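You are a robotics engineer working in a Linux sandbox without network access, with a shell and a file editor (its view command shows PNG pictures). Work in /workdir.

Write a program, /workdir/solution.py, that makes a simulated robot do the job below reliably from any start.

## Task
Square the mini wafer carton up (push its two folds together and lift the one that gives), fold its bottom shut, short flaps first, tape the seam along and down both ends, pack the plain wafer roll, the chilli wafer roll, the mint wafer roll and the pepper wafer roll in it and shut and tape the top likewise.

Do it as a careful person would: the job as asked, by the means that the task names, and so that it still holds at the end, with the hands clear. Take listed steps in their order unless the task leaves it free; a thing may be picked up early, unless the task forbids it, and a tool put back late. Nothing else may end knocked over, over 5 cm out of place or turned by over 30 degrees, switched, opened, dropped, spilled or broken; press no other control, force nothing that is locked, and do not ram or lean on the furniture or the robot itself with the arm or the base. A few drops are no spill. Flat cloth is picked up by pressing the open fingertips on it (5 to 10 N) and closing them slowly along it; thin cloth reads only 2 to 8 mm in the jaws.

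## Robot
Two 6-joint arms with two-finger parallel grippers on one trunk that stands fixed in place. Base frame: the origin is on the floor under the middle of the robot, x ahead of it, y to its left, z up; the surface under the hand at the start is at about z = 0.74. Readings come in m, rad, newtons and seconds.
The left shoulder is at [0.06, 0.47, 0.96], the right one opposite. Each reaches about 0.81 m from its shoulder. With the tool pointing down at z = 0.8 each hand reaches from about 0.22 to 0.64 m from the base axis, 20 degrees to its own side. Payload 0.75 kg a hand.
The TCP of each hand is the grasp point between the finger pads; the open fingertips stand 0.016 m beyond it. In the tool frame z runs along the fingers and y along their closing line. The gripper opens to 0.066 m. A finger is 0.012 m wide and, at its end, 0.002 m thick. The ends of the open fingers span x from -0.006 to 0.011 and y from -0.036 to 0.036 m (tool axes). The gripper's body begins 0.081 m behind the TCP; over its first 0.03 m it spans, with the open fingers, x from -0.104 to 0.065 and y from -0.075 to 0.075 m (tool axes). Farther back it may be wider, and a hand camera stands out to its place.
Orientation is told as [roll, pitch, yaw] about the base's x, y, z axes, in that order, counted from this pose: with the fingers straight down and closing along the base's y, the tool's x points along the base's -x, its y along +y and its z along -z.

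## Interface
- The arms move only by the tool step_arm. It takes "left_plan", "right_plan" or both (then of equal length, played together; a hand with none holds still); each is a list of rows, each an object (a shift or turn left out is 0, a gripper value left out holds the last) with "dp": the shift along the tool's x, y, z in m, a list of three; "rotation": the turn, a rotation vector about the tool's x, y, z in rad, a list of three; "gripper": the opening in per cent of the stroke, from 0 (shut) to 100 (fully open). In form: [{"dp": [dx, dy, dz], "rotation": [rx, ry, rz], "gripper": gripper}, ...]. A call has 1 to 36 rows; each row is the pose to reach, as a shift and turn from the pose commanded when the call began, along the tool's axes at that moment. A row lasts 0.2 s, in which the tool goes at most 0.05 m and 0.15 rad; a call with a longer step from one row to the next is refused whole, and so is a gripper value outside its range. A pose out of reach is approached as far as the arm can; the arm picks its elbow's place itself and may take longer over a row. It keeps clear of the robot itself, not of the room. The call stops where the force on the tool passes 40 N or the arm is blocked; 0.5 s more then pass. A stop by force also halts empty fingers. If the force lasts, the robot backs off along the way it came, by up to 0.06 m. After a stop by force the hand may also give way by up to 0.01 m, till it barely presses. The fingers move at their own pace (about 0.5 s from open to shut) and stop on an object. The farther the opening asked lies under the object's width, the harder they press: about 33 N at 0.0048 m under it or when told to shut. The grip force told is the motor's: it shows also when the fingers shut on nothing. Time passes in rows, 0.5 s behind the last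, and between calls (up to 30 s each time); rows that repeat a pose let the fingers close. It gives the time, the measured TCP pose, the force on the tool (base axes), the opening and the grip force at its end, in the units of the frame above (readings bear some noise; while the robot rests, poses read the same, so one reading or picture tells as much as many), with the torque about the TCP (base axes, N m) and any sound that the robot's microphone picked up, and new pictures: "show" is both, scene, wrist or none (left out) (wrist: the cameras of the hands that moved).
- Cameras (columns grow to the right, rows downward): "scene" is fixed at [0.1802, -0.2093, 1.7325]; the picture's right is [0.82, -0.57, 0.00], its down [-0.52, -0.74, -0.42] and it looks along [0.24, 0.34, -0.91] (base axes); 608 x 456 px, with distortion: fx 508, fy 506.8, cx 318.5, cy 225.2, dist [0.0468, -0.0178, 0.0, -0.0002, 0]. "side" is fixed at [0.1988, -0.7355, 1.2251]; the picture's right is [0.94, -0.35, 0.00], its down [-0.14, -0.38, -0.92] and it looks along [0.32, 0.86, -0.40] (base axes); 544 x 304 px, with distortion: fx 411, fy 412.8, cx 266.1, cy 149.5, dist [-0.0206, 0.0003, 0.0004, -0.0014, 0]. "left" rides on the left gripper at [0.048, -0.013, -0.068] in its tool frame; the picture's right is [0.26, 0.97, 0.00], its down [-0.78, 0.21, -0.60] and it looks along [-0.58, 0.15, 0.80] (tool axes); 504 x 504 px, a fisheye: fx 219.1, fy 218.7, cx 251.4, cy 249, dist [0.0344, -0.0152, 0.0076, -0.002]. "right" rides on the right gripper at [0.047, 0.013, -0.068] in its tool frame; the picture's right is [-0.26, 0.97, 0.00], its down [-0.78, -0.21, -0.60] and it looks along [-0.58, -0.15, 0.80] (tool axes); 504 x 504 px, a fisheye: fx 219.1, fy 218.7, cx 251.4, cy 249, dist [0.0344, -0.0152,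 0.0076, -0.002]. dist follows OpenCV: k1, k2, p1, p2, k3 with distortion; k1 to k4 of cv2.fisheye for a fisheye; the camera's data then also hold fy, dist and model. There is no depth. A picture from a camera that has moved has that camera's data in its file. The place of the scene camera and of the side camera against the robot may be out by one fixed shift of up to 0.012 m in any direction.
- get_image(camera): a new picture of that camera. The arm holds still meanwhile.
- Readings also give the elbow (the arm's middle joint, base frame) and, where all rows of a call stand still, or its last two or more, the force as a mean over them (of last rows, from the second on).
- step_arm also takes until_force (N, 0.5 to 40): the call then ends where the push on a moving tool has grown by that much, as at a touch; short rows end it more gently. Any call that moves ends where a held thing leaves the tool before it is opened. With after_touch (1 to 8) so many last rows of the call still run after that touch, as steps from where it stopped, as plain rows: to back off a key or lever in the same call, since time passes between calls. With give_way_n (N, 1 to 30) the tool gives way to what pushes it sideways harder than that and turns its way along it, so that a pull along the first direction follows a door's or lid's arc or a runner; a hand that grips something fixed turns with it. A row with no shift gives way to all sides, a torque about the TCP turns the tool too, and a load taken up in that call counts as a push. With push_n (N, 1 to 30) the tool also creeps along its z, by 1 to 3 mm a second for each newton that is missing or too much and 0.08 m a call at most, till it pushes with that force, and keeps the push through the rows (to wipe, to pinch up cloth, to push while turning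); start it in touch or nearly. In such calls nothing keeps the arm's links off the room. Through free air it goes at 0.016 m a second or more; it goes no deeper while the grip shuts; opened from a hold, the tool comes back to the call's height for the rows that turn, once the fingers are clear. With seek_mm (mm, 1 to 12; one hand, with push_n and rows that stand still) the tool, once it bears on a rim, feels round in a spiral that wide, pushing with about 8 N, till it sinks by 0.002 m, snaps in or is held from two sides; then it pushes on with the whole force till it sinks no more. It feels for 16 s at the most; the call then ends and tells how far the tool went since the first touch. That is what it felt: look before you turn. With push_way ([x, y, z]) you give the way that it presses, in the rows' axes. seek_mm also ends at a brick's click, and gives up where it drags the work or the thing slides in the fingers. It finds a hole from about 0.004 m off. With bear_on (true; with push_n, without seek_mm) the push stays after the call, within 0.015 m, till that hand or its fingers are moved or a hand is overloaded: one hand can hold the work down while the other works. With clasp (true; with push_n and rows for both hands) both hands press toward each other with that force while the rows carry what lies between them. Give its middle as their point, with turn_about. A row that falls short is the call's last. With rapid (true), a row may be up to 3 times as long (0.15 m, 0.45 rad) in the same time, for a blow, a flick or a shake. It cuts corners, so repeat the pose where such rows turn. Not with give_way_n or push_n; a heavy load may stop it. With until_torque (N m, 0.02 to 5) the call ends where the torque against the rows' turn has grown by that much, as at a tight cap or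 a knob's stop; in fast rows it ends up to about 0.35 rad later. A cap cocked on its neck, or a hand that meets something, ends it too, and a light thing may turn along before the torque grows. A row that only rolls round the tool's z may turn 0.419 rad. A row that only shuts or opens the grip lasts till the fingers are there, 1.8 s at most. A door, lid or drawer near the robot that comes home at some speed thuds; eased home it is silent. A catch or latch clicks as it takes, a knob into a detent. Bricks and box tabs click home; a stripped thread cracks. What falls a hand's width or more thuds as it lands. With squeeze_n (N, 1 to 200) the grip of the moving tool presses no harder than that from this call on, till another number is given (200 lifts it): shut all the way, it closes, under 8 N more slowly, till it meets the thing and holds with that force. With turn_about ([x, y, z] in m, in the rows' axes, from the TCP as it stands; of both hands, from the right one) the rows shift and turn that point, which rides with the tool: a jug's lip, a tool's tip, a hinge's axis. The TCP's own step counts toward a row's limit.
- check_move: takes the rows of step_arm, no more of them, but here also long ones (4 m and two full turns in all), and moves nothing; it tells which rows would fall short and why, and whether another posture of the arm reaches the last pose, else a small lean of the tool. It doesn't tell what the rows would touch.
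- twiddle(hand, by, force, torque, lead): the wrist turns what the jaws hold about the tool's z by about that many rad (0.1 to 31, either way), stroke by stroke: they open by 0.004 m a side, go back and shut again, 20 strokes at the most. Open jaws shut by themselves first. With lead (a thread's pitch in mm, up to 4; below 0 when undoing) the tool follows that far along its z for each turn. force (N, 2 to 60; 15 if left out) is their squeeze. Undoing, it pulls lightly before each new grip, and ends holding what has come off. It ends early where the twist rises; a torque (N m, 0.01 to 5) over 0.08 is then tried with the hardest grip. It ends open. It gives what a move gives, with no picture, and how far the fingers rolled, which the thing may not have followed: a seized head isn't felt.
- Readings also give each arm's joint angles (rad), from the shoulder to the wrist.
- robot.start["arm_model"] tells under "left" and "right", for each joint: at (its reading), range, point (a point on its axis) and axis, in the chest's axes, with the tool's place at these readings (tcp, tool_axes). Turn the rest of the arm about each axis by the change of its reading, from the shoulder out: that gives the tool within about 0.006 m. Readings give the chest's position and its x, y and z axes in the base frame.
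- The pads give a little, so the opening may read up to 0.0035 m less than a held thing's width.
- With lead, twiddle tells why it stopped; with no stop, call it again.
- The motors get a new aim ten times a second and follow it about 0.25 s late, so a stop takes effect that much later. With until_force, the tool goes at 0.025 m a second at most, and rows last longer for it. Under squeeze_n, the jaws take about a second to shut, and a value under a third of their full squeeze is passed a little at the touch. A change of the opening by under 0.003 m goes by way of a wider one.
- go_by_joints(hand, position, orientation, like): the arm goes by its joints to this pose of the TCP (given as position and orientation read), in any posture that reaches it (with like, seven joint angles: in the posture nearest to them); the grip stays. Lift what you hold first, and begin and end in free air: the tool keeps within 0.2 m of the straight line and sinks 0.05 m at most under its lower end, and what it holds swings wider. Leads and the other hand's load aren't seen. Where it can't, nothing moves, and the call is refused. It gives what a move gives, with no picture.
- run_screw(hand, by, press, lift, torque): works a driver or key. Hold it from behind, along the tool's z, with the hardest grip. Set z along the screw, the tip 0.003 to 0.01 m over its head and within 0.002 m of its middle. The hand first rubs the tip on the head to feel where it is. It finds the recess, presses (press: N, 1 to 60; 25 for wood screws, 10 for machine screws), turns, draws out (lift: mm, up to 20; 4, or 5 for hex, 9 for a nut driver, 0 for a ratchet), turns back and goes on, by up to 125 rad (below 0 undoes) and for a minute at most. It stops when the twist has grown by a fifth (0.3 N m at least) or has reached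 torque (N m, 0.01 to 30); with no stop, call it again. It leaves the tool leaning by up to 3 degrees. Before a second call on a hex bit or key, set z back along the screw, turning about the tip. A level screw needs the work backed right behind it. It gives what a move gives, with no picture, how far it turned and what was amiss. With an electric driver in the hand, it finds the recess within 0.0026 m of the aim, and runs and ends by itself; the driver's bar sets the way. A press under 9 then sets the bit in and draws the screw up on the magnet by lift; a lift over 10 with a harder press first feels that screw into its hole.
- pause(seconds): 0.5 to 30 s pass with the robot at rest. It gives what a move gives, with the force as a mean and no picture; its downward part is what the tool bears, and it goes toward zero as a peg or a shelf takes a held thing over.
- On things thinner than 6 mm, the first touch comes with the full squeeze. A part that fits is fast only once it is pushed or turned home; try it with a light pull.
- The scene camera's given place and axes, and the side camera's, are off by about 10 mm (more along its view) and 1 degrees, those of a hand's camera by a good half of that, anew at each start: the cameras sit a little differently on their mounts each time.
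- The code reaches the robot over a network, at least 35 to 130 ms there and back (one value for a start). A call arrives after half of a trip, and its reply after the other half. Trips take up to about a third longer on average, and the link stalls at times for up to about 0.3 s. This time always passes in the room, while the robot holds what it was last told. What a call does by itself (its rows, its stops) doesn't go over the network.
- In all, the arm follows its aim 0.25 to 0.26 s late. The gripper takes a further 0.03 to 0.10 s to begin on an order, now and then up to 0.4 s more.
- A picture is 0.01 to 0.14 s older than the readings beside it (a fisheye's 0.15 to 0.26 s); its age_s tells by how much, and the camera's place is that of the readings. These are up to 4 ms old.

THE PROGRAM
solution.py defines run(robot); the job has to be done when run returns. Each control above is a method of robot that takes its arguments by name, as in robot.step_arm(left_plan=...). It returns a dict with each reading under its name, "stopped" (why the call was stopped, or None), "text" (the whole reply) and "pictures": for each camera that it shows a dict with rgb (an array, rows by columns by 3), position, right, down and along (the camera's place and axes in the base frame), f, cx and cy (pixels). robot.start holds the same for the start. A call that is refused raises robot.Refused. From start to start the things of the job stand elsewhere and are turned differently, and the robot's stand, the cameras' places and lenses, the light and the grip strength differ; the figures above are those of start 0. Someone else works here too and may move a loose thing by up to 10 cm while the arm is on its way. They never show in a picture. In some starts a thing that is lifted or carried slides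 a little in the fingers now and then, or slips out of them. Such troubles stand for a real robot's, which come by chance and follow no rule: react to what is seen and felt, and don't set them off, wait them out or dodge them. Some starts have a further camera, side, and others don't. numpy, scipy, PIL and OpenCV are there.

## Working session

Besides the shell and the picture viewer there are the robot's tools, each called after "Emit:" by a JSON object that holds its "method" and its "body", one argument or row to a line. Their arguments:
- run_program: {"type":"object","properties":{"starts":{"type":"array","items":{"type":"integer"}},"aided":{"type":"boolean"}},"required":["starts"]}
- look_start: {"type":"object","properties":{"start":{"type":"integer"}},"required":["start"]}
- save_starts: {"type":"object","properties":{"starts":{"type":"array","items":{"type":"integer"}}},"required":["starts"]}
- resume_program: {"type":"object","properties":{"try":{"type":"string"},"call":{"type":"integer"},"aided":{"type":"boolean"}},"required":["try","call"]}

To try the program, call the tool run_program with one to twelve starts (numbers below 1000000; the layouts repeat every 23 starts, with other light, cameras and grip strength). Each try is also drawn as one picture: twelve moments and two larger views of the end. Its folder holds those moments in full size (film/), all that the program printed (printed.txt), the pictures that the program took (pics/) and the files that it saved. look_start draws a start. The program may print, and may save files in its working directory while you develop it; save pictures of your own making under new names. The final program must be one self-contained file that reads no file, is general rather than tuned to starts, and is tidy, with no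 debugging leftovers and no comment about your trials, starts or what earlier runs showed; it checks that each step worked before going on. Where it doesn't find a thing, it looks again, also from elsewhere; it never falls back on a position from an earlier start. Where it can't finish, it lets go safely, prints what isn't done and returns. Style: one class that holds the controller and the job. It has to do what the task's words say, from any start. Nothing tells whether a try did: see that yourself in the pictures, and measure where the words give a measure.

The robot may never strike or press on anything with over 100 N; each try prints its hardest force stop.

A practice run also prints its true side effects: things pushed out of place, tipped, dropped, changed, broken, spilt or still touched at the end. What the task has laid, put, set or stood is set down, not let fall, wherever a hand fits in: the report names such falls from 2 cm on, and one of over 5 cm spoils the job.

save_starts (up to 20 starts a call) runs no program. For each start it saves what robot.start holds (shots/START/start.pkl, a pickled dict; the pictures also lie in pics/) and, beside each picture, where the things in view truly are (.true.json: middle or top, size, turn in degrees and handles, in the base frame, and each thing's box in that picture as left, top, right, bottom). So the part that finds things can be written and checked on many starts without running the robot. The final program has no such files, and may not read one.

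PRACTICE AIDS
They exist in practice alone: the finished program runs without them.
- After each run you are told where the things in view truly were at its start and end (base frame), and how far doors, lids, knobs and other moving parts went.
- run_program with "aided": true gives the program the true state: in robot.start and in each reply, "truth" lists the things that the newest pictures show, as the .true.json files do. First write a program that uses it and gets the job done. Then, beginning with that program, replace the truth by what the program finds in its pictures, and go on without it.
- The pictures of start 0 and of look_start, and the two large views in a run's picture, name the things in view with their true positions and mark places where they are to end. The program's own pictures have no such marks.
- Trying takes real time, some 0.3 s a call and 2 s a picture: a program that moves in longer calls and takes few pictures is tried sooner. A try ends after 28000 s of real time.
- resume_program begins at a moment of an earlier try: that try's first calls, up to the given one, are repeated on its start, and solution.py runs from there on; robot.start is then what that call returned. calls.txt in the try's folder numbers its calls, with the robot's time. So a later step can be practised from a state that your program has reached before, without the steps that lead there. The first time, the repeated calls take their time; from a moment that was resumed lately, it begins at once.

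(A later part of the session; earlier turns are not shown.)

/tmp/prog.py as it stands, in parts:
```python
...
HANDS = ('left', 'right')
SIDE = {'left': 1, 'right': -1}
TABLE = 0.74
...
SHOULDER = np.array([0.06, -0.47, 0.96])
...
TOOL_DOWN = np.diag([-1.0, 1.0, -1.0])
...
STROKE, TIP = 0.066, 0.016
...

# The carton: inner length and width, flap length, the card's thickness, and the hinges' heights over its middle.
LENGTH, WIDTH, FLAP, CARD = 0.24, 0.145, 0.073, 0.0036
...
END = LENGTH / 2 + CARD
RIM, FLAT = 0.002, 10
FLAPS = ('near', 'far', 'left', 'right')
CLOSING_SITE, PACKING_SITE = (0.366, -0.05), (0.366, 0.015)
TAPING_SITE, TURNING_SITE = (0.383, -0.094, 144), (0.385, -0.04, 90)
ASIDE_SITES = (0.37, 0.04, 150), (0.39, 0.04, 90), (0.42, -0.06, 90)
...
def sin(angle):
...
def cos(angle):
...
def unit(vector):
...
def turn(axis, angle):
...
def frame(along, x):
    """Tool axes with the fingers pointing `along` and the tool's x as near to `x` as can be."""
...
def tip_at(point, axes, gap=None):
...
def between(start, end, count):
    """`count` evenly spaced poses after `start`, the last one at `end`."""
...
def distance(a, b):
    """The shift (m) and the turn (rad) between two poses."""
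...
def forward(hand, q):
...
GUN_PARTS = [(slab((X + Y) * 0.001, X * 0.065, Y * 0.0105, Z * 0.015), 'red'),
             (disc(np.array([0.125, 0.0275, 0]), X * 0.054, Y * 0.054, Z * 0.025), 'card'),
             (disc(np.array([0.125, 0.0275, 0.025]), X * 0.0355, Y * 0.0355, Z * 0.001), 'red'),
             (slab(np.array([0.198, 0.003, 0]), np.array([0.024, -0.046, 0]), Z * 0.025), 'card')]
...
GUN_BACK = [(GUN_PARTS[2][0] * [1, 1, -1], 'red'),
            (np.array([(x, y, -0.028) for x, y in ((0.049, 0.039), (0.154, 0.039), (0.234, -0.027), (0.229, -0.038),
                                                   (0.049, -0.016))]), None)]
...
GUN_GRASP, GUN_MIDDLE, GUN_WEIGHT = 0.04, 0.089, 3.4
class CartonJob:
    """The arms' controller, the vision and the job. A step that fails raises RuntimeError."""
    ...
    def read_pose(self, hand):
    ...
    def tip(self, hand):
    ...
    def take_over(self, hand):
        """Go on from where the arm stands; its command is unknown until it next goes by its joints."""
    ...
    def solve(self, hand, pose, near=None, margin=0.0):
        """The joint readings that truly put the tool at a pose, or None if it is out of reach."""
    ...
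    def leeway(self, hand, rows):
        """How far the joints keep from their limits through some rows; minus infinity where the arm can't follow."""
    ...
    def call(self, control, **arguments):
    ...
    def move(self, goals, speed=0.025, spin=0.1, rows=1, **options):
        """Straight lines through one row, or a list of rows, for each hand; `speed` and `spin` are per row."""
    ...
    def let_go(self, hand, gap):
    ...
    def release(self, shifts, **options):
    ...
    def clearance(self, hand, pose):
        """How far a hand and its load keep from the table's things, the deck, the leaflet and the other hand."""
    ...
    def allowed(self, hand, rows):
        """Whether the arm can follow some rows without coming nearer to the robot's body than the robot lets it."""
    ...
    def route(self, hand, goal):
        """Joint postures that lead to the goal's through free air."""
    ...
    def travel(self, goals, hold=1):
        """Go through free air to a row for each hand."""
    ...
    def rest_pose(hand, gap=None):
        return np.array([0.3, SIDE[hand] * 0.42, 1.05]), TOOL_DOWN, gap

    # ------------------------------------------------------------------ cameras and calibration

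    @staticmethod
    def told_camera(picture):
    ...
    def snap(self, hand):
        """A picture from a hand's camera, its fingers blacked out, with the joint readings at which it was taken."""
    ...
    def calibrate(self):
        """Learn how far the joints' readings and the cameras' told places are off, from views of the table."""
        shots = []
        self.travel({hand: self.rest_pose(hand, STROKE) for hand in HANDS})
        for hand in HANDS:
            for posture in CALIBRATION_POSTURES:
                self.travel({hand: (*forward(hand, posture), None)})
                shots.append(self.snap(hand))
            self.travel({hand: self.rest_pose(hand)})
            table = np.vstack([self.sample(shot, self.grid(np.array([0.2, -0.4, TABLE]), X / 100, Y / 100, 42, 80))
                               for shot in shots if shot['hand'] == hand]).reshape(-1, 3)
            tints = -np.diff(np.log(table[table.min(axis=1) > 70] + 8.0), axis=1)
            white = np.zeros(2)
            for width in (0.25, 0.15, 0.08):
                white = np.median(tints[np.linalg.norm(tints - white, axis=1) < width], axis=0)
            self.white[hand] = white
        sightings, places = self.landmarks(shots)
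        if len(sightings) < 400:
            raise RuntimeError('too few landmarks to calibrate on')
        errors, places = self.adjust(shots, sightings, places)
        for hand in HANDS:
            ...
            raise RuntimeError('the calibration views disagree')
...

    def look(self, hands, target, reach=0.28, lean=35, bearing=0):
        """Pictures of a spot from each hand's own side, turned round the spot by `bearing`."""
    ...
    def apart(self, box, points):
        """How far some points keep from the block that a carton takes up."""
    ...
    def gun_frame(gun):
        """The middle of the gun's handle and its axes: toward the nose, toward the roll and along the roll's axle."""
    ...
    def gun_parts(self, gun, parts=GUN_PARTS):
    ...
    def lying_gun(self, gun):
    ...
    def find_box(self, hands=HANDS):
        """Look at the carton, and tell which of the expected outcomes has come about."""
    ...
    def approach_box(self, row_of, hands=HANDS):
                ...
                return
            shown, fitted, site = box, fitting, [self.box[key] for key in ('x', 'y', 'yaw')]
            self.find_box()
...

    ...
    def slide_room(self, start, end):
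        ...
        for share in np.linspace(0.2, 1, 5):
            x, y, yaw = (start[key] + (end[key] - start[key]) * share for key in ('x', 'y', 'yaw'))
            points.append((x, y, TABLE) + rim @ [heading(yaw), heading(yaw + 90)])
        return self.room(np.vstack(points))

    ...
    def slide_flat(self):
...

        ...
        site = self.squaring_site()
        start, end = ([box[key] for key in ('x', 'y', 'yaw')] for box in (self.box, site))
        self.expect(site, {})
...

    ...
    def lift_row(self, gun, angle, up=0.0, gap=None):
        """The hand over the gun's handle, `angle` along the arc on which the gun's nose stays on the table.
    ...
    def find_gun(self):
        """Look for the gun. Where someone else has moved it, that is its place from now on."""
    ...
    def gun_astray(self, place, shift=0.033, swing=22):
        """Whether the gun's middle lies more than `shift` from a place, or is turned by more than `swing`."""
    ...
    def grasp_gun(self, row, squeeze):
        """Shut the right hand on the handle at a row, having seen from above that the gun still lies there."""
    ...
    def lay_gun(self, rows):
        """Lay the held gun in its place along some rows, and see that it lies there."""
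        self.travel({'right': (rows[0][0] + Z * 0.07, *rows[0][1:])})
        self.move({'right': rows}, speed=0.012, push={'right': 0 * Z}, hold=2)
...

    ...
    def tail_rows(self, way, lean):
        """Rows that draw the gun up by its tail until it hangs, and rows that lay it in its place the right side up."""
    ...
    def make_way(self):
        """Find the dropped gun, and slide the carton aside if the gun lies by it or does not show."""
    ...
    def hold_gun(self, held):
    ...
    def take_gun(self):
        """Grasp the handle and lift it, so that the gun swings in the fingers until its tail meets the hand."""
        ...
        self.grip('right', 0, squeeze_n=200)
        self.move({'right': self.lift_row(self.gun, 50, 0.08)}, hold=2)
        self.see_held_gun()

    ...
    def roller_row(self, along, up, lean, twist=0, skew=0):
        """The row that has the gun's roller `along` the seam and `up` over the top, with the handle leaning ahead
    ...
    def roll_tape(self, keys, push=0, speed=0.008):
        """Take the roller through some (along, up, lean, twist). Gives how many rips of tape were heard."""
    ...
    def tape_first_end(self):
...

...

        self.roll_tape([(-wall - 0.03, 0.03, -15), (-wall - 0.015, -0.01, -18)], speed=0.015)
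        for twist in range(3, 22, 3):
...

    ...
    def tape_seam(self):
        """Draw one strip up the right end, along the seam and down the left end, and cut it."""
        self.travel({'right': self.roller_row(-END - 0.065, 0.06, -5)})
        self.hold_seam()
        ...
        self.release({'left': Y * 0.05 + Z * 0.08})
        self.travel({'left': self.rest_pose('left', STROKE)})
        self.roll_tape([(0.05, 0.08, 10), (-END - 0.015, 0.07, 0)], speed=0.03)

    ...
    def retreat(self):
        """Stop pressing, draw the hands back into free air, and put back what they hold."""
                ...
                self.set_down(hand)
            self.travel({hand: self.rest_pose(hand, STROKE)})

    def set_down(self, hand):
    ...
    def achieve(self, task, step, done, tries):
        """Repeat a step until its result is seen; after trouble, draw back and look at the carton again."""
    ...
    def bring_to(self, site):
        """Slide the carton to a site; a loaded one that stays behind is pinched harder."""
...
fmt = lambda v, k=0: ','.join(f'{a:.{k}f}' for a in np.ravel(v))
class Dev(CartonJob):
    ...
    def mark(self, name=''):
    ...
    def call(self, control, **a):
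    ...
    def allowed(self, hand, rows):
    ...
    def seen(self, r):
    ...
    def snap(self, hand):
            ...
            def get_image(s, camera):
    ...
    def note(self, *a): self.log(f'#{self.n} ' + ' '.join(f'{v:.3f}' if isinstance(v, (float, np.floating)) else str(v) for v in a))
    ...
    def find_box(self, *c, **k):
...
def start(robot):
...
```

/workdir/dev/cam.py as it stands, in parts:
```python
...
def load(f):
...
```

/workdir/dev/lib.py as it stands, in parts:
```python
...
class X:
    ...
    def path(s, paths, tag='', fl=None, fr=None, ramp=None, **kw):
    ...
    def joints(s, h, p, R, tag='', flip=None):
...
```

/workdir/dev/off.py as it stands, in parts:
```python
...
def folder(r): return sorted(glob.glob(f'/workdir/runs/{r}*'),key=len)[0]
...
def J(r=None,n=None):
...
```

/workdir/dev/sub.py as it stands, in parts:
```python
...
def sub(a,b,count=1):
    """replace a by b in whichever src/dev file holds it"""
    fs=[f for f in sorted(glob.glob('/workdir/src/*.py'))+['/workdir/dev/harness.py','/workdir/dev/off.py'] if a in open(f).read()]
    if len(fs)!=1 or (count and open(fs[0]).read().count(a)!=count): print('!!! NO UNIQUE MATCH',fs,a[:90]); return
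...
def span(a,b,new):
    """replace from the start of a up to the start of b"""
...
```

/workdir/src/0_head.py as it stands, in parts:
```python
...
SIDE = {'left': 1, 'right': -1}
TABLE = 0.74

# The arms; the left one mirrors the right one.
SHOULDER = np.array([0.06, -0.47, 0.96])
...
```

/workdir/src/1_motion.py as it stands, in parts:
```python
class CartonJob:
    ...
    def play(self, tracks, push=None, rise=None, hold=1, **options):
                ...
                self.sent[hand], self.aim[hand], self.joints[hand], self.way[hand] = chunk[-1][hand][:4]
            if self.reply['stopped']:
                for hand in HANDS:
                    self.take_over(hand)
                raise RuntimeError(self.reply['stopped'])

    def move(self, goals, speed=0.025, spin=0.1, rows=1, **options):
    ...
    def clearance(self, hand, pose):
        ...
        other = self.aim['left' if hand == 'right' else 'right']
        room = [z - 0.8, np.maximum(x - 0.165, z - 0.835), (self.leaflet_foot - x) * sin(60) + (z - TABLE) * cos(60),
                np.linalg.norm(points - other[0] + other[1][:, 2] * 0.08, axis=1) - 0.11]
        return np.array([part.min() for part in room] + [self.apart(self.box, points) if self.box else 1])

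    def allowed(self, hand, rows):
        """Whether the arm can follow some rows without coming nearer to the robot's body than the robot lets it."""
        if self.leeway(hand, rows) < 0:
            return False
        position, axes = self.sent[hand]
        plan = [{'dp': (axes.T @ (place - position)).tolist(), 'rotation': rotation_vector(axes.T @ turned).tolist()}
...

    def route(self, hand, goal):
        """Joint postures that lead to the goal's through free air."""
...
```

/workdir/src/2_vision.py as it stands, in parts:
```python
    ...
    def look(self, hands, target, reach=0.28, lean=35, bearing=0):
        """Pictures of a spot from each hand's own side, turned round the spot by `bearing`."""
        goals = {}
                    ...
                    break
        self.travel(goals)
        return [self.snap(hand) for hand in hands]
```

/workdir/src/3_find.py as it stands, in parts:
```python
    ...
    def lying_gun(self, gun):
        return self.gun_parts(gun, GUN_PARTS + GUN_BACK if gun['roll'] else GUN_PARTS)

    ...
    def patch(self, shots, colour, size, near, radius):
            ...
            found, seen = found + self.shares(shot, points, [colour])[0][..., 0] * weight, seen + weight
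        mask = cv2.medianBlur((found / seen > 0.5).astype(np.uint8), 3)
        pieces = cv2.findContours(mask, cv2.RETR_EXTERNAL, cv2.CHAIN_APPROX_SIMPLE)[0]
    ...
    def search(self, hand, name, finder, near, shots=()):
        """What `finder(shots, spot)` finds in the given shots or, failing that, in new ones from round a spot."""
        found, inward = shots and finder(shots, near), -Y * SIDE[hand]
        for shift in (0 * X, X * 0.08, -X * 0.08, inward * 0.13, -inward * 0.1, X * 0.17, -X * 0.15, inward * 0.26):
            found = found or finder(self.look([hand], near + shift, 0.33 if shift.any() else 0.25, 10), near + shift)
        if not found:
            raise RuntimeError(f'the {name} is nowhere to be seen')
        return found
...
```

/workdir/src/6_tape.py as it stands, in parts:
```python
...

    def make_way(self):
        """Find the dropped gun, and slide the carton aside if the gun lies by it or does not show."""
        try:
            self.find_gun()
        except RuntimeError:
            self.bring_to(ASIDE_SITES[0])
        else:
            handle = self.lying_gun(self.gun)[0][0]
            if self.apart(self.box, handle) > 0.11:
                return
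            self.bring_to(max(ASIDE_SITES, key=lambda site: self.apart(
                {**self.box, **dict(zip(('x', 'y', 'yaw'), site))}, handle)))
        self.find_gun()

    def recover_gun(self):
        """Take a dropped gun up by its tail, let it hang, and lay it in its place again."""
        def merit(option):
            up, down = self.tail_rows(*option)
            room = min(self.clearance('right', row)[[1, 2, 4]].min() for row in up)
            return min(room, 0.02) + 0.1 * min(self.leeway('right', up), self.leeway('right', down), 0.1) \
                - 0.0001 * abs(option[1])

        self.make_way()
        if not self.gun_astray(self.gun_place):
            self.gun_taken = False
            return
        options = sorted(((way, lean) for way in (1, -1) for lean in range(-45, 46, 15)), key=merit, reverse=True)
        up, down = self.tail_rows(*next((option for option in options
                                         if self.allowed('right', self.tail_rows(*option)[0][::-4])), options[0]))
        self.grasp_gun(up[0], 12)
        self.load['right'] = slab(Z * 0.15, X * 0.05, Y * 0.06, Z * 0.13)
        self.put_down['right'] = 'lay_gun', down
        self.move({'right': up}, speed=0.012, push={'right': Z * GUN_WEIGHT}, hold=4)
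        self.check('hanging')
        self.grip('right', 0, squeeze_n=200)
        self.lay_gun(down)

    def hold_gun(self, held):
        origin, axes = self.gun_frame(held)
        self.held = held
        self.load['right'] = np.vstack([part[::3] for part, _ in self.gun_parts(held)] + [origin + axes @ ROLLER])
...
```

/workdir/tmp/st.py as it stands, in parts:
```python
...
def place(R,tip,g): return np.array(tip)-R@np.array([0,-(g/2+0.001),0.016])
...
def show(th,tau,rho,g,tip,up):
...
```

```bash
cd /workdir; cp -r src /tmp/src_117; cat > /tmp/e.py <<'E'
import sys; sys.path.insert(0,'/workdir/dev')
from sub import *
sub("""        mask = cv2.medianBlur((found / seen > 0.5).astype(np.uint8), 3)""",
"""        mask = cv2.medianBlur(((found / seen > 0.5) & (points[..., 0] > DECK + 0.015)).astype(np.uint8), 3)""")
sub("TABLE = 0.74\n","TABLE = 0.74\nDECK, DECK_TOP = 0.165, 0.835\n")
sub("np.maximum(x - 0.165, z - 0.835), (self.leaflet_foot - x) * sin(60) + (z - TABLE) * cos(60),\n","np.maximum(x - DECK, z - DECK_TOP),\n                (self.leaflet_foot - x) * sin(60) + (z - TABLE) * cos(60),\n")
span("        found, inward = shots and finder(shots, near)","        if not found:\n            raise RuntimeError(f'the {name} is nowhere",'''        found = shots and finder(shots, near)
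        for ahead, inward in ((0, 0), (0.08, 0), (-0.08, 0), (-0.05, 0.15), (0.22, 0.28), (-0.15, -0.07), (0.17, 0),
                              (-0.05, 0.42)):
            spot = near + X * ahead - Y * SIDE[hand] * inward
            found = found or finder(self.look([hand], spot, 0.33 if ahead else 0.25, 10), spot)
''')
sub("""        self.travel(goals)
        return [self.snap(hand) for hand in hands]""","""        goals = {hand: goal for hand, goal in goals.items() if self.solve(hand, goal) is not None}
        if goals:
            self.travel(goals)
        return [self.snap(hand) for hand in goals]""")
sub('''"""Pictures of a spot from each hand's own side, turned round the spot by `bearing`."""''','''"""Pictures of a spot from each hand that gets there, from its own side turned round the spot by `bearing`."""''')
sub("""        return self.gun_parts(gun, GUN_PARTS + GUN_BACK if gun['roll'] else GUN_PARTS)""","""        return self.gun_parts(gun, GUN_PARTS + GUN_BACK if gun['roll'] else GUN_PARTS)""")
span("    def make_way(self):","        self.grasp_gun(up[0], 12)",'''    def make_way(self):
        """Find the dropped gun, and slide the carton aside if the gun lies astray by it or does not show."""
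        try:
            self.find_gun()
        except RuntimeError:
            self.bring_to(ASIDE_SITES[0])
        else:
            points = np.vstack([part for part, _ in self.lying_gun(self.gun)])
            if self.apart(self.box, points) > 0.11 or not self.gun_astray(self.gun_place, 0.08, 30):
                return
            self.bring_to(max(ASIDE_SITES, key=lambda site: self.apart(
                {**self.box, **dict(zip(('x', 'y', 'yaw'), site))}, points)))
        self.find_gun()

    def slide_gun(self):
        """Press the fingertips on the gun's roll and draw it toward its place; one that stands on edge tips over."""
        roll, home = (self.lying_gun(gun)[1][0] for gun in (self.gun, self.gun_place))
        top, by = np.append(roll.mean(axis=0)[:2], roll[:, 2].max()), (home - roll).mean(axis=0) * [1, 1, 0]
        swing, gap = (self.gun_place['yaw'] - self.gun['yaw'] + 180) % 360 - 180, STROKE
        if self.gun['roll'] % 180:
            axle = self.gun_frame(self.gun)[1][:, 2]
            by, swing, gap = axle * math.copysign(0.075, by @ axle), 0, 0
        out = unit((top - SHOULDER) * [1, 1, 0])

        def rows(swing, lean):
            axes = frame(out * sin(lean) - Z * cos(lean), -out)
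            return [tip_at(top + by * share, turn(Z, swing * (share - 0.5)) @ axes, gap)
                    for share in np.linspace(0, 1, 7)]

        options = [rows(swing * share, lean) for share in (1, 0.5, 0) for lean in range(0, 46, 15)]
        track = next((option for option in options if self.leeway('right', option) > 0.1), options[-1])
        self.travel({'right': (track[0][0] + Z * 0.07, *track[0][1:])})
        self.move({'right': (track[0][0] + Z * 0.015, *track[0][1:])}, until_force=14)
        self.move({'right': track[0]}, speed=0.004, push={'right': -Z * 12})
        self.move({'right': track}, speed=0.012)
        self.release({'right': Z * 0.1})
        self.gun = {**self.gun, 'x': self.gun['x'] + by[0], 'y': self.gun['y'] + by[1]}
        self.find_gun()

    def recover_gun(self):
        """Slide a dropped gun back to its place. Where that won't do, take it up by its tail and lay it there."""
        def merit(option):
            up, down = self.tail_rows(*option)
            room = min(self.clearance('right', row)[[1, 2, 4]].min() for row in up)
            return min(room, 0.02) + 0.1 * min(self.leeway('right', up), self.leeway('right', down), 0.1) \\
                - 0.0001 * abs(option[1])

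        self.make_way()
        for _ in range(4):
            if self.gun['roll'] == 180:
                if self.gun_astray({**self.gun_place, 'roll': 180}, 0.08, 60):
                    self.slide_gun()
            elif self.gun_astray(self.gun_place):
                self.slide_gun()
        if not self.gun_astray(self.gun_place):
            self.gun_taken = False
            return
        up, down = self.tail_rows(*max(((way, lean) for way in (1, -1) for lean in range(-45, 46, 15)), key=merit))
''')
span("    def allowed(self, hand, rows):","    def route(self, hand, goal):","")
sub("""    def allowed(self, hand, rows):
        n = self.leeway(hand, rows) >= 0; r = CartonJob.allowed(self, hand, rows); self.n += n
        if n and not r: self.note('not allowed', *rows[-1][0])
        return r
""","")
sub("""            if self.reply['stopped']:
                for hand in HANDS:
                    self.take_over(hand)
                raise RuntimeError(self.reply['stopped'])
""","""            short = max(distance(self.read_pose(hand), self.sent[hand])[0] for hand in plans) > 0.05
            if self.reply['stopped'] or short:
                for hand in HANDS:
                    self.take_over(hand)
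                raise RuntimeError(self.reply['stopped'] or 'an arm has fallen short of its aim')
""")
E
python /tmp/e.py; python - <<'E'
import glob,re,numpy as np
m=[]
for f in glob.glob('/workdir/runs/11[2-5]_start*/moves.txt'):
    if 'start165' in f: continue
    for l in open(f):
        for e in re.findall(r'e=(\S+)',l): m.append((round(np.linalg.norm([float(x) for x in e.split(',')])),l.split()[1]))
m.sort(reverse=True); print(m[:12])
E
grep -n "box" runs/115_start164/notes.txt | tail -40 | head -5 | cut -c1-80; grep -n -E '^#36[0-5]' runs/115_start164/notes.txt | cut -c1-90
```

```text
[(45, 'square_up'), (44, 'square_up'), (39, 'square_up'), (38, 'square_up'), (38, 'square_up'), (37, 'square_up'), (37, 'square_up'), (37, 'square_up'), (37, 'square_up'), (36, 'square_up'), (36, 'square_up'), (34, 'square_up')]
2:#38 box 477,-17 yaw 85 roll 0 sh 2 fl 0,0,0,0 fit 1.00 || wall 2 bot 0/0/0/-0 
5:#48 box 343,-96 yaw 96 roll 0 sh 2 fl 0,0,0,0 fit 1.00,0.51 || wall 2 bot ?/0/
8:#69 box 335,-30 yaw 96 roll 0 sh 87 fl 0,0,0,0 fit 0.95,0.95,0.47 || wall 87 b
10:#82 box 370,-48 yaw 90 roll 90 sh 87 fl 0,0,0,0 fit 1.00,0.61 || wall 88 bot 
13:#91 box 372,-48 yaw 89 roll 90 sh 88 fl 0,0,56,56 fit 0.96,0.88,0.89,0.80 || 
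102:#363 box 384,-93 yaw 141 roll 90 sh 90 fl 52,52,87,87 fit 0.98,0.45 || wall 89 bot ?/?
103:#365 fit_gun 0.992 0.357 -0.406 -1.530 0
```

```bash
cd /workdir; cat > /tmp/e.py <<'E'
import sys; sys.path.insert(0,'/workdir/dev')
from sub import *
sub("""short = max(distance(self.read_pose(hand), self.sent[hand])[0] for hand in plans) > 0.05""",
"""short = any(distance(self.read_pose(hand), self.sent[hand])[0] > 0.04 and not push[hand].any()
                        for hand in plans)""")
E
python /tmp/e.py; cat > dev/drop.py <<'E'
def drops(robot, seed, count):
    j=start(robot); j.checking=False; rng=np.random.default_rng(seed); np.set_printoptions(precision=3)
    def gun():
        for c in ('scene','side'):
            if c in j.cams:
                t=j.seen(robot.get_image(camera=c)).get('red tape gun'); j.n+=1
                if t: return f"{fmt(np.array(t['centre'])*1000)} yaw {t['yaw']:.0f} tilt {t['tilt']}"
        return 'unseen'
    slide=j.slide_gun
    def st(g): return f"({g['x']*1000:.0f},{g['y']*1000:.0f},{g['yaw']:.0f},r{g['roll']})"
    def sg(self):
        a=st(self.gun); CartonJob.slide_gun(self); print('   slide',a,'->',st(self.gun))
    Dev.slide_gun=sg
    def tr(self,*a): print('   hang from',st(self.gun)); return CartonJob.grasp_gun(self,*a)
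    Dev.grasp_gun=lambda self,row,sq: tr(self,row,sq) if sq==12 else CartonJob.grasp_gun(self,row,sq)
    for k in range(count):
        try:
            j.bring_to(TAPING_SITE); j.take_gun()
            u=rng.random(); a=j.aim['right']; b=j.roller_row(-END-0.065,0.06,-5); kind=rng.choice(['take','way','way','over'])
            if kind=='take': goal=(a[0]-Z*0.07*u,a[1],None)
            elif kind=='way': goal=(*between(a,(b[0]+Z*0.02,b[1]),20)[int(u*20)],None)
            else: goal=j.roller_row(-END-0.065+u*0.06,0.07,0)
            j.travel({'right':goal}); j.let_go('right',0.05); j.call('pause',seconds=1)
        except RuntimeError as e: print('  (',e,')'); kind='own'
        print(f'#{j.n} drop {k} {kind} from {fmt(j.tip("right")*1000)}: {gun()}')
        j.mark(); j.retreat(); j.find_box()
        if not j.achieve('recover',j.recover_gun,lambda: not j.gun_taken,4): print('FAILED',gun()); break
        print(f'  #{j.n} back',gun())
E
(cat dev/drop.py; echo "def run(robot): drops(robot,1,10)") > dev/e.py; python dev/b.py dev/e.py 115_start164 363
```

```text
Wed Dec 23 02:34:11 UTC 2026
/workdir/runs/115_start164
```

Emit:
{"method": "resume_program", "body": {
  "try": "115_start164",
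  "call": 363,
  "aided": true
}}

```text
start 164: the program ran to its end; ended at 1116 s after 203 calls; force stops 0; side effects: none; picture: runs/118_start164/film.png
truly, at the start (base frame, m): mini wafer carton middle [0.481, 0.055, 0.742], turned -95.0 degrees; plain wafer roll middle [0.289, 0.295, 0.765], turned -76.0 degrees; mini wafer carton inside top [0.447, 0.059, 0.816], turned -95.0 degrees; chilli wafer roll middle [0.374, 0.261, 0.765], turned -87.0 degrees; mint wafer roll middle [0.463, 0.295, 0.765], turned -96.0 degrees; pepper wafer roll middle [0.549, 0.288, 0.765], turned -95.0 degrees; mini wafer carton back bottom flap middle [0.391, -0.082, 0.751], turned to 0.0 degrees (shut 90.0, open 0.0); mini wafer carton front bottom flap middle [0.404, 0.062, 0.742], turned to 0.0 degrees (shut 90.0, open 0.0); mini wafer carton right bottom flap middle [0.391, -0.13, 0.744], turned to -0.0 degrees (shut 90.0, open 0.0); mini wafer carton left bottom flap middle [0.412, 0.109, 0.748], turned to 0.0 degrees (shut 90.0, open 0.0); mini wafer carton back wall middle [0.468, -0.089, 0.751], turned to 178.0 degrees (shut 90.0, open 0.0); mini wafer carton right wall middle [0.464, -0.136, 0.744], turned to 2.0 degrees (shut 90.0, open 0.0); mini wafer carton left wall middle [0.485, 0.103, 0.748], turned to 2.0 degrees (shut 90.0, open 0.0); mini wafer carton back top flap middle [0.545, -0.096, 0.751], turned to 0.0 degrees (shut 90.0, open 0.0); mini wafer carton front top flap middle [0.558, 0.049, 0.742], turned to 0.0 degrees (shut 90.0, open 0.0); mini wafer carton right top flap middle [0.537, -0.143, 0.744], turned to -0.0 degrees (shut 90.0, open 0.0)
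truly, at the end (base frame, m): mini wafer carton middle [0.413, -0.019, 0.782], turned -39.0 degrees; chilli wafer roll middle [0.431, -0.124, 0.772], turned -128.0 degrees; mint wafer roll middle [0.385, -0.092, 0.769], turned -128.0 degrees; pepper wafer roll middle [0.345, -0.053, 0.769], turned -128.0 degrees; mini wafer carton back top flap middle [0.34, -0.113, 0.846], turned to 52.1 degrees (shut 90.0, open 0.0); mini wafer carton front top flap middle [0.395, -0.042, 0.846], turned to 52.1 degrees (shut 90.0, open 0.0); mini wafer carton right top flap middle [0.433, -0.132, 0.821], turned to 87.8 degrees (shut 90.0, open 0.0); mini wafer carton left top flap middle [0.302, -0.023, 0.821], turned to 87.8 degrees (shut 90.0, open 0.0); mini wafer carton right wall middle [0.461, -0.155, 0.782], turned to 88.9 degrees (shut 90.0, open 0.0); mini wafer carton back wall middle [0.321, -0.136, 0.783], turned to 91.1 degrees (shut 90.0, open 0.0); mini wafer carton left wall middle [0.273, -0.001, 0.782], turned to 88.9 degrees (shut 90.0, open 0.0); mini wafer carton right bottom flap middle [0.432, -0.132, 0.746], turned to 89.7 degrees (shut 90.0, open 0.0); mini wafer carton back bottom flap middle [0.344, -0.107, 0.742], turned to 89.9 degrees (shut 90.0, open 0.0); carton leaflet middle [0.746, 0.009, 0.873], turned -79.0 degrees
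truly, parts that move: mini wafer carton back bottom flap turns from 90 (shut) to 0 (open) degrees: 0 at the start, 0 to 90.3 on the way, 89.9 at the end; mini wafer carton front bottom flap turns from 90 (shut) to 0 (open) degrees: 0 at the start, 0 to 90.3 on the way, 90 at the end; mini wafer carton right bottom flap turns from 90 (shut) to 0 (open) degrees: -0 at the start, -0 to 105.5 on the way, 89.7 at the end; mini wafer carton left bottom flap turns from 90 (shut) to 0 (open) degrees: 0 at the start, 0 to 107 on the way, 89.7 at the end; mini wafer carton back wall turns from 90 (shut) to 0 (open) degrees: 178 at the start, 45 to 178 on the way, 91.1 at the end; mini wafer carton right wall turns from 90 (shut) to 0 (open) degrees: 2 at the start, 2 to 135 on the way, 88.9 at the end; mini wafer carton left wall turns from 90 (shut) to 0 (open) degrees: 2 at the start, 2 to 135 on the way, 88.9 at the end; mini wafer carton back top flap turns from 90 (shut) to 0 (open) degrees: 0 at the start, -2.3 to 90.3 on the way, 52.1 at the end
#373 take_gun |r 471,-410,988 e=0,0,0 F=0,0,-2 g=0/19  STOP stopped in row 6 (right hand): the held thing left the tool; the comma
  ( stopped in row 6 (right hand): the held thing left the tool; the commanded pose is now the measured one )
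#373 drop 0 own from 471,-410,988: 403,-420,789 yaw 31 tilt 90
   slide (327,-467,31,r-90) -> (295,-404,49,r180)
   slide (295,-404,49,r180) -> (338,-354,10,r180)
   hang from (338,-354,10,r180)
  #429 back 432,-378,769 yaw 12 tilt 0
#453 drop 1 over from 545,-191,1084: 805,-370,769 yaw 125 tilt 0
Trouble while trying to recover: the left arm finds no free way.
Trouble while trying to recover: the left arm finds no free way.
Trouble while trying to recover: the left arm finds no free way.
Trouble while trying to recover: the left arm finds no free way.
FAILED unseen
```

```bash
cd /workdir; awk -F'[# ]' '$2>=445 && $2<=500' runs/118_start164/moves.txt | cut -c1-130 | grep -v retreat | head -24; tail -8 runs/118_start164/notes.txt | cut -c1-100; ls runs/118_start164/film
```

```text
#445 grasp_gun |r 388,-407,749 e=-2,-0,-1 F=1,0,2 g=66/0 
#446 grasp_gun |r 387,-407,748 e=-2,-0,-2 F=0,0,2 g=25/16 
#447 take_gun |r 461,-410,903 e=-0,-2,-0 F=-4,-1,-4 g=22/16 
#448 take_gun |r 461,-410,904 e=0,-2,1 F=-4,-1,-5 g=22/26 
#449 take_gun |r 462,-410,981 e=0,-2,-2 F=1,0,-6 g=22/27 
#451 travel |r 545,-194,1082 e=1,-0,1 F=-4,-2,-7 g=22/27 
#452 let_go |r 545,-191,1085 e=1,2,4 F=-3,-1,-2 g=50/0 heard: thud
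#460 travel |l 301,423,1033 e=1,3,-1 F=3,-1,1 g=66/0 
#461 travel |r 301,-422,1034 e=1,-2,0 F=3,2,1 g=66/0 
#462 travel |l 400,67,986 e=-2,-0,-2 F=-3,3,-1 g=66/0 |r 406,-246,985 e=0,-0,0 F=-2,-1,-1 g=66/0 
#465 travel |r 451,-445,926 e=-0,2,1 F=-4,0,-1 g=66/0 
#467 travel |r 527,-461,1002 e=-1,-1,-1 F=-5,1,-2 g=66/0 
#469 travel |r 368,-460,1004 e=-0,-0,1 F=4,0,2 g=66/0 
#471 travel |r 397,-310,1004 e=-0,-0,1 F=-4,-1,-1 g=66/0 
#473 travel |r 631,-314,1029 e=-1,-1,-2 F=-8,1,-3 g=66/0 
#475 travel |r 297,-531,1004 e=-0,-1,0 F=3,-1,1 g=66/0 
#477 travel |r 617,-460,1002 e=-1,-0,-2 F=-5,-0,-2 g=66/0 
#479 travel |r 397,-40,1003 e=-1,-0,0 F=4,6,2 g=66/0 
#485 travel |l 300,420,1034 e=-0,-0,-0 F=4,-1,1 g=66/0 
#486 travel |r 299,-422,1036 e=-1,-2,2 F=3,1,2 g=66/0 
#487 travel |l 387,79,990 e=1,-0,2 F=-2,2,-1 g=66/0 |r 389,-234,984 e=-1,-0,-1 F=1,0,3 g=66/0 
#490 travel |r 451,-450,923 e=-0,-3,-2 F=-4,0,-1 g=66/0 
#492 travel |r 530,-461,1003 e=2,-1,0 F=-5,0,-2 g=66/0 
#494 travel |r 368,-459,1004 e=1,0,0 F=4,-0,2 g=66/0 
#443 gun 0.001 0.994
#450 held 0.910 0.135 0.032 0.145 -49.694 0.913 179.011
#464 box 369,-79 yaw 141 roll 90 sh 90 fl 52,52,87,87 fit 1.00 || wall 89 bot ?/90/?/90 top 52/52/88
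#489 box 368,-78 yaw 141 roll 90 sh 90 fl 51,52,87,87 fit 1.00 || wall 89 bot 90/90/?/90 top 52/52/8
#514 box 368,-78 yaw 141 roll 90 sh 90 fl 51,52,87,87 fit 1.00 || wall 89 bot 90/90/?/90 top 52/52/8
#539 box 368,-78 yaw 141 roll 90 sh 90 fl 51,52,87,87 fit 1.00 || wall 89 bot 90/90/?/90 top 52/52/8
#564 box 368,-79 yaw 141 roll 90 sh 90 fl 51,52,87,87 fit 1.00 || wall 89 bot 90/90/?/90 top 52/52/8
== recover #564 t=1115
00_0s.png
01_51s.png
02_114s.png
03_158s.png
04_228s.png
05_324s.png
06_406s.png
07_571s.png
08_786s.png
09_913s.png
10_1017s.png
11_1116s.png
```

```bash
cd /workdir; cat > /tmp/e.py <<'E'
import sys; sys.path.insert(0,'/workdir/dev')
from sub import *
span("        for ahead, inward in ((0, 0), (0.08, 0)","        if not found:\n            raise RuntimeError(f'the {name} is nowhere",'''        for ahead, inward, *view in SEARCH_VIEWS:
            spot = near + X * ahead - Y * SIDE[hand] * inward
            found = found or finder(self.look([hand], spot, *view), spot)
''')
sub("""# The carton: inner length""","""# Where to look for a thing, ahead and inward of its last place, and from which reach, lean and bearing.
SEARCH_VIEWS = ((0, 0, 0.25, 10, 0), (0.08, 0, 0.33, 10, 0), (-0.08, 0, 0.33, 10, 0), (-0.05, 0.15, 0.33, 10, 0),
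                (0.3, 0, 0.38, 35, 70), (0.22, 0.28, 0.33, 25, 30), (-0.15, -0.07, 0.33, 10, 0),
                (-0.05, 0.42, 0.33, 10, 0))

# The carton: inner length""")
sub('''        try:
            self.find_gun()
        except RuntimeError:
            self.bring_to(ASIDE_SITES[0])
        else:
            points = np.vstack([part for part, _ in self.lying_gun(self.gun)])
            if self.apart(self.box, points) > 0.11 or not self.gun_astray(self.gun_place, 0.08, 30):
                return
            self.bring_to(max(ASIDE_SITES, key=lambda site: self.apart(
                {**self.box, **dict(zip(('x', 'y', 'yaw'), site))}, points)))
        self.find_gun()
''','''        self.park('left')
        try:
            self.find_gun()
        except RuntimeError:
            site = ASIDE_SITES[0]
        else:
            points = np.vstack([part for part, _ in self.lying_gun(self.gun)])
            if self.apart(self.box, points) > 0.11 or not self.gun_astray(self.gun_place, 0.08, 30):
                return
            site = max(ASIDE_SITES, key=lambda site: self.apart({**self.box, **dict(zip(PLACE, site))}, points))
        self.park('right')
        self.bring_to(site)
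        self.park('left')
        self.find_gun()
''')
sub("FLAPS = ('near', 'far', 'left', 'right')\n","FLAPS, PLACE = ('near', 'far', 'left', 'right'), ('x', 'y', 'yaw')\n")
sub("for key in ('x', 'y', 'yaw'))\n            points.append","for key in PLACE)\n            points.append")
sub("start, end = ([box[key] for key in ('x', 'y', 'yaw')] for box in (self.box, site))","start, end = ([box[key] for key in PLACE] for box in (self.box, site))")
sub("[self.box[key] for key in ('x', 'y', 'yaw')]","[self.box[key] for key in PLACE]")
sub('''        return np.array([0.3, SIDE[hand] * 0.42, 1.05]), TOOL_DOWN, gap
''','''        return np.array([0.3, SIDE[hand] * 0.42, 1.05]), TOOL_DOWN, gap

    def park(self, *hands):
        self.travel({hand: self.rest_pose(hand, STROKE) for hand in hands})
''')
sub("        self.travel({hand: self.rest_pose(hand, STROKE) for hand in HANDS})\n","        self.park(*HANDS)\n")
sub("            self.travel({hand: self.rest_pose(hand, STROKE)})\n","            self.park(hand)\n")
sub("        self.travel({'left': self.rest_pose('left', STROKE)})\n        self.roll_tape([(0.05, 0.08, 10), (-END - 0.015, 0.07, 0)], speed=0.03)",
    "        self.park('left')\n        self.roll_tape([(0.05, 0.06, 10), (-END - 0.03, 0.05, 0), (-END - 0.075, -0.01, -5)], speed=0.025)")
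sub("self.travel({'right': self.roller_row(-END - 0.065, 0.06, -5)})","self.travel({'right': self.roller_row(-END - 0.065, -0.01, -10)})")
sub("self.roll_tape([(-wall - 0.03, 0.03, -15), (-wall - 0.015, -0.01, -18)], speed=0.015)","self.roll_tape([(-wall - 0.03, 0, -15), (-wall - 0.015, -0.01, -18)], speed=0.015)")
sub("self.move({'right': self.lift_row(self.gun, 50, 0.08)}, hold=2)","self.move({'right': self.lift_row(self.gun, 50, 0.045)}, hold=2)")
sub("self.travel({'right': (rows[0][0] + Z * 0.07, *rows[0][1:])})","self.travel({'right': (rows[0][0] + Z * 0.045, *rows[0][1:])})")
sub("for lean in range(0, 46, 15)]\n        track","for lean in (0, 15, 30, 40, 50)]\n        track")
E
python /tmp/e.py; grep -n "rest_pose\|'x', 'y', 'yaw'" src/*.py | cut -c1-150; cat > /tmp/v.py <<'E'
exec(open('/workdir/dev/off.py').read())
for r,n in (('115_start164',373),('115_start167',135),('115_start165',197),('115_start170',None),('115_start166',None),('115_start163',None)):
    if n is None: n=int([l for l in open(folder(r)+'/notes.txt') if 'held' in l][0].split()[0][1:])
    j=J(r,n); j.mark=lambda *a:0
    j.hold_gun(dict(x=-GUN_GRASP * cos(51), y=0, z=-GUN_GRASP * sin(51), yaw=0, pitch=-51, roll=180)); j.aim['left']=j.rest_pose('left')[:2]
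    a=j.lift_row(j.gun,50,0.045); b=j.roller_row(-END-0.065,-0.01,-10); c=j.roller_row(-END-0.075,-0.01,-5)
    for p,q in ((a,b),(c,a)):
        j.joints['right']=j.solve('right',p); st=j.route('right',j.solve('right',q)); lo=[]
        for u,v in zip(st,st[1:]):
            for k in np.linspace(0,1,4): P=forward('right',u+(v-u)*k+j.offset['right']); lo.append((P[0]+j.load['right']@P[1].T)[:,2].min()-TABLE)
        print(r,len(st),np.round(lo,3),np.round(j.clearance('right',p),3),round(j.leeway('right',[p,q]),2))
E
python /tmp/v.py
```

```text
!!! NO UNIQUE MATCH ['/workdir/src/3_find.py', '/workdir/src/5_shut.py'] [self.box[key] for key in ('x', 'y', 'yaw')]
src/0_head.py:53:FLAPS, PLACE = ('near', 'far', 'left', 'right'), ('x', 'y', 'yaw')
src/1_motion.py:193:        rest = self.solve(hand, self.rest_pose(hand))
src/1_motion.py:226:    def rest_pose(hand, gap=None):
src/1_motion.py:230:        self.travel({hand: self.rest_pose(hand, STROKE) for hand in hands})
src/2_vision.py:160:            self.travel({hand: self.rest_pose(hand)})
src/3_find.py:223:            shown, fitted, site = box, fitting, [self.box[key] for key in ('x', 'y', 'yaw')]
src/5_shut.py:106:        start, end = [self.box[key] for key in ('x', 'y', 'yaw')], [x, y, yaw]
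115_start164 3 [0.077 0.084 0.085 0.126 0.126 0.109 0.092 0.076] [0.017 0.225 0.068 0.66  0.11 ] -inf
115_start164 3 [0.076 0.092 0.109 0.126 0.126 0.091 0.089 0.077] [0.016 0.299 0.057 0.57  0.062] -inf
115_start167 2 [0.077 0.091 0.099 0.147] [0.017 0.242 0.089 0.66  0.099] -inf
115_start167 2 [0.147 0.105 0.096 0.077] [0.087 0.313 0.149 0.565 0.063] -inf
115_start165 2 [0.077 0.092 0.101 0.147] [0.017 0.225 0.097 0.672 0.099] -inf
115_start165 2 [0.147 0.106 0.097 0.077] [0.087 0.313 0.104 0.567 0.061] -inf
115_start170 2 [0.077 0.096 0.103 0.147] [0.017 0.21  0.128 0.639 0.069] -inf
115_start170 2 [0.147 0.109 0.1   0.077] [0.087 0.313 0.101 0.566 0.06 ] -inf
115_start166 2 [0.077 0.096 0.103 0.147] [0.017 0.21  0.121 0.647 0.077] -inf
115_start166 2 [0.147 0.109 0.1   0.077] [0.087 0.313 0.092 0.565 0.062] -inf
115_start163 2 [0.077 0.094 0.101 0.147] [0.017 0.225 0.055 0.644 0.075] -inf
115_start163 2 [0.147 0.106 0.098 0.077] [0.087 0.313 0.07  0.565 0.062] -inf
```

```bash
cd /workdir; sed -i "s/for key in ('x', 'y', 'yaw')\]/for key in PLACE]/" src/3_find.py src/5_shut.py; sed -i "s/self.lift_row(self.gun, 50, 0.045)/self.lift_row(self.gun, 50, 0.035)/; s/rows\[0\]\[0\] + Z \* 0.045/rows[0][0] + Z * 0.035/" src/6_tape.py
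sed -i "s/b=j.roller_row(-END-0.065,0.06,-5)/b=j.roller_row(-END-0.065,-0.01,-10)/; s/a\[0\]-Z\*0.07\*u/a[0]-Z*0.03*u/; s/j.roller_row(-END-0.065+u\*0.06,0.07,0)/j.roller_row(-END-0.075+u*0.045,-0.01+0.06*u,-5)/" dev/drop.py
(cat dev/drop.py; echo "def run(robot): drops(robot,2,12)") > dev/e.py; python dev/b.py dev/e.py 115_start164 363
```

```text
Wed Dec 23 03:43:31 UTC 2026
/workdir/runs/115_start164
```

Emit:
{"method": "resume_program", "body": {
  "try": "115_start164",
  "call": 363,
  "aided": true
}}

```text
start 164: the program ran to its end; ended at 2179 s after 706 calls; force stops 1, the hardest at 41 N; side effects: none; picture: runs/119_start164/film.png
truly, at the start (base frame, m): mini wafer carton middle [0.481, 0.055, 0.742], turned -95.0 degrees; plain wafer roll middle [0.289, 0.295, 0.765], turned -76.0 degrees; mini wafer carton inside top [0.447, 0.059, 0.816], turned -95.0 degrees; chilli wafer roll middle [0.374, 0.261, 0.765], turned -87.0 degrees; mint wafer roll middle [0.463, 0.295, 0.765], turned -96.0 degrees; pepper wafer roll middle [0.549, 0.288, 0.765], turned -95.0 degrees; mini wafer carton back bottom flap middle [0.391, -0.082, 0.751], turned to 0.0 degrees (shut 90.0, open 0.0); mini wafer carton front bottom flap middle [0.404, 0.062, 0.742], turned to 0.0 degrees (shut 90.0, open 0.0); mini wafer carton right bottom flap middle [0.391, -0.13, 0.744], turned to -0.0 degrees (shut 90.0, open 0.0); mini wafer carton left bottom flap middle [0.412, 0.109, 0.748], turned to 0.0 degrees (shut 90.0, open 0.0); mini wafer carton back wall middle [0.468, -0.089, 0.751], turned to 178.0 degrees (shut 90.0, open 0.0); mini wafer carton right wall middle [0.464, -0.136, 0.744], turned to 2.0 degrees (shut 90.0, open 0.0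); mini wafer carton left wall middle [0.485, 0.103, 0.748], turned to 2.0 degrees (shut 90.0, open 0.0); mini wafer carton back top flap middle [0.545, -0.096, 0.751], turned to 0.0 degrees (shut 90.0, open 0.0); mini wafer carton front top flap middle [0.558, 0.049, 0.742], turned to 0.0 degrees (shut 90.0, open 0.0); mini wafer carton right top flap middle [0.537, -0.143, 0.744], turned to -0.0 degrees (shut 90.0, open 0.0)
truly, at the end (base frame, m): mini wafer carton middle [0.399, 0.104, 0.783], turned -27.0 degrees; mini wafer carton inside top [0.365, 0.038, 0.748], turned -27.0 degrees; chilli wafer roll middle [0.425, -0.001, 0.773], turned -119.0 degrees; mint wafer roll middle [0.379, 0.021, 0.769], turned -119.0 degrees; pepper wafer roll middle [0.334, 0.051, 0.769], turned -116.0 degrees; mini wafer carton front top flap middle [0.387, 0.081, 0.85], turned to 43.6 degrees (shut 90.0, open 0.0); mini wafer carton back top flap middle [0.346, -0.004, 0.846], turned to 52.2 degrees (shut 90.0, open 0.0); mini wafer carton right top flap middle [0.441, -0.003, 0.821], turned to 87.7 degrees (shut 90.0, open 0.0); mini wafer carton left top flap middle [0.291, 0.076, 0.821], turned to 87.1 degrees (shut 90.0, open 0.0); mini wafer carton back wall middle [0.333, -0.03, 0.782], turned to 91.0 degrees (shut 90.0, open 0.0); mini wafer carton right wall middle [0.474, -0.019, 0.783], turned to 89.0 degrees (shut 90.0, open 0.0); mini wafer carton left wall middle [0.258, 0.093, 0.783], turned to 89.0 degrees (shut 90.0, open 0.0); red tape gun middle [0.433, -0.351, 0.767], turned 21.0 degrees; carton leaflet middle [0.753, 0.012, 0.873], turned -78.0 degrees
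truly, parts that move: mini wafer carton back bottom flap turns from 90 (shut) to 0 (open) degrees: 0 at the start, 0 to 90 on the way, 89.7 at the end; mini wafer carton front bottom flap turns from 90 (shut) to 0 (open) degrees: 0 at the start, 0 to 89.8 on the way, 89.7 at the end; mini wafer carton right bottom flap turns from 90 (shut) to 0 (open) degrees: -0 at the start, -0 to 89.7 on the way, 89.7 at the end; mini wafer carton left bottom flap turns from 90 (shut) to 0 (open) degrees: 0 at the start, 0 to 89.7 on the way, 89.7 at the end; mini wafer carton back wall turns from 90 (shut) to 0 (open) degrees: 178 at the start, 91 to 178 on the way, 91 at the end; mini wafer carton right wall turns from 90 (shut) to 0 (open) degrees: 2 at the start, 2 to 89 on the way, 89 at the end; mini wafer carton left wall turns from 90 (shut) to 0 (open) degrees: 2 at the start, 2 to 89 on the way, 89 at the end; mini wafer carton back top flap turns from 90 (shut) to 0 (open) degrees: 0 at the start, 0 to 52.4 on the way, 52.2 at the end
929: 423,-266,767 yaw 23 tilt 176
   slide (336,-284,23,r180) -> (341,-353,10,r180)
   hang from (341,-353,10,r180)
  #425 back 430,-378,769 yaw 11 tilt 0
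#449 drop 1 way from 570,-258,1001: 509,-320,767 yaw -175 tilt 176
   slide (600,-331,-175,r180) -> (350,-415,33,r180)
   hang from (350,-415,33,r180)
  #502 back 432,-377,769 yaw 11 tilt 0
#526 drop 2 way from 475,-392,948: 385,-215,776 yaw -9 tilt 164
   slide (312,-168,-21,r180) -> (339,-341,9,r180)
   hang from (339,-341,9,r180)
  #580 back 429,-378,769 yaw 11 tilt 0
#604 drop 3 way from 558,-275,992: 482,-299,789 yaw -162 tilt 90
   slide (568,-274,-163,r-90) -> (564,-272,-160,r90)
   slide (564,-272,-160,r90) -> (588,-340,-144,r180)
   slide (588,-340,-144,r180) -> (335,-348,8,r180)
   hang from (335,-348,8,r180)
  #678 back 433,-378,769 yaw 11 tilt 0
#702 drop 4 over from 583,-225,1009: 608,-289,789 yaw 145 tilt 90
Trouble while trying to recover: an arm has fallen short of its aim.
   slide (713,-307,110,r0) -> (361,-437,26,r0)
  #753 back 432,-381,769 yaw 26 tilt 0
  ( an arm has fallen short of its aim )
#760 drop 5 own from 533,-205,889: 432,-381,769 yaw 26 tilt 0
  #772 back 432,-381,769 yaw 26 tilt 0
#796 drop 6 take from 462,-388,928: 422,-427,769 yaw 44 tilt 0
   slide (370,-502,44,r0) -> (354,-420,10,r0)
  #829 back 436,-385,769 yaw 10 tilt 0
#853 drop 7 way from 551,-283,988: 444,-244,769 yaw -132 tilt 0
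   slide (491,-168,-132,r0) -> (334,-380,-5,r0)
  #890 back 424,-369,769 yaw -6 tilt 0
#914 drop 8 way from 475,-358,954: 389,-358,769 yaw -2 tilt 0
   slide (301,-374,-2,r0) -> (349,-405,9,r0)
  #934 back 433,-373,769 yaw 9 tilt 0
#949 drop 9 way from 518,-324,971: 574,-241,797 yaw -39 tilt 157
#981 turn_box |l 268,3,794 e=0,0,0 F=2,-4,-3 g=0/22 |r 519,-176,846 e=0,0,0 F=-4,-2,-0 g=14/0  STOP stopped in row 8 (right hand): the force on the tool passed its limit 
Trouble while trying to recover: stopped in row 8 (right hand): the force on the tool passed its limit at 41 N (the readings are from after the stop); the commanded pose is now the measured one.
   slide (550,-136,-45,r180) -> (345,-367,21,r180)
   hang from (345,-367,21,r180)
Trouble while trying to recover: the right arm does not reach [ 0.31  -0.38   0.878].
   hang from (345,-367,21,r180)
Trouble while trying to recover: the right arm does not reach [ 0.31  -0.38   0.878].
   hang from (345,-367,21,r180)
Trouble while trying to recover: the right arm does not reach [ 0.31  -0.38   0.878].
FAILED 433,-351,767 yaw 21 tilt 176
```

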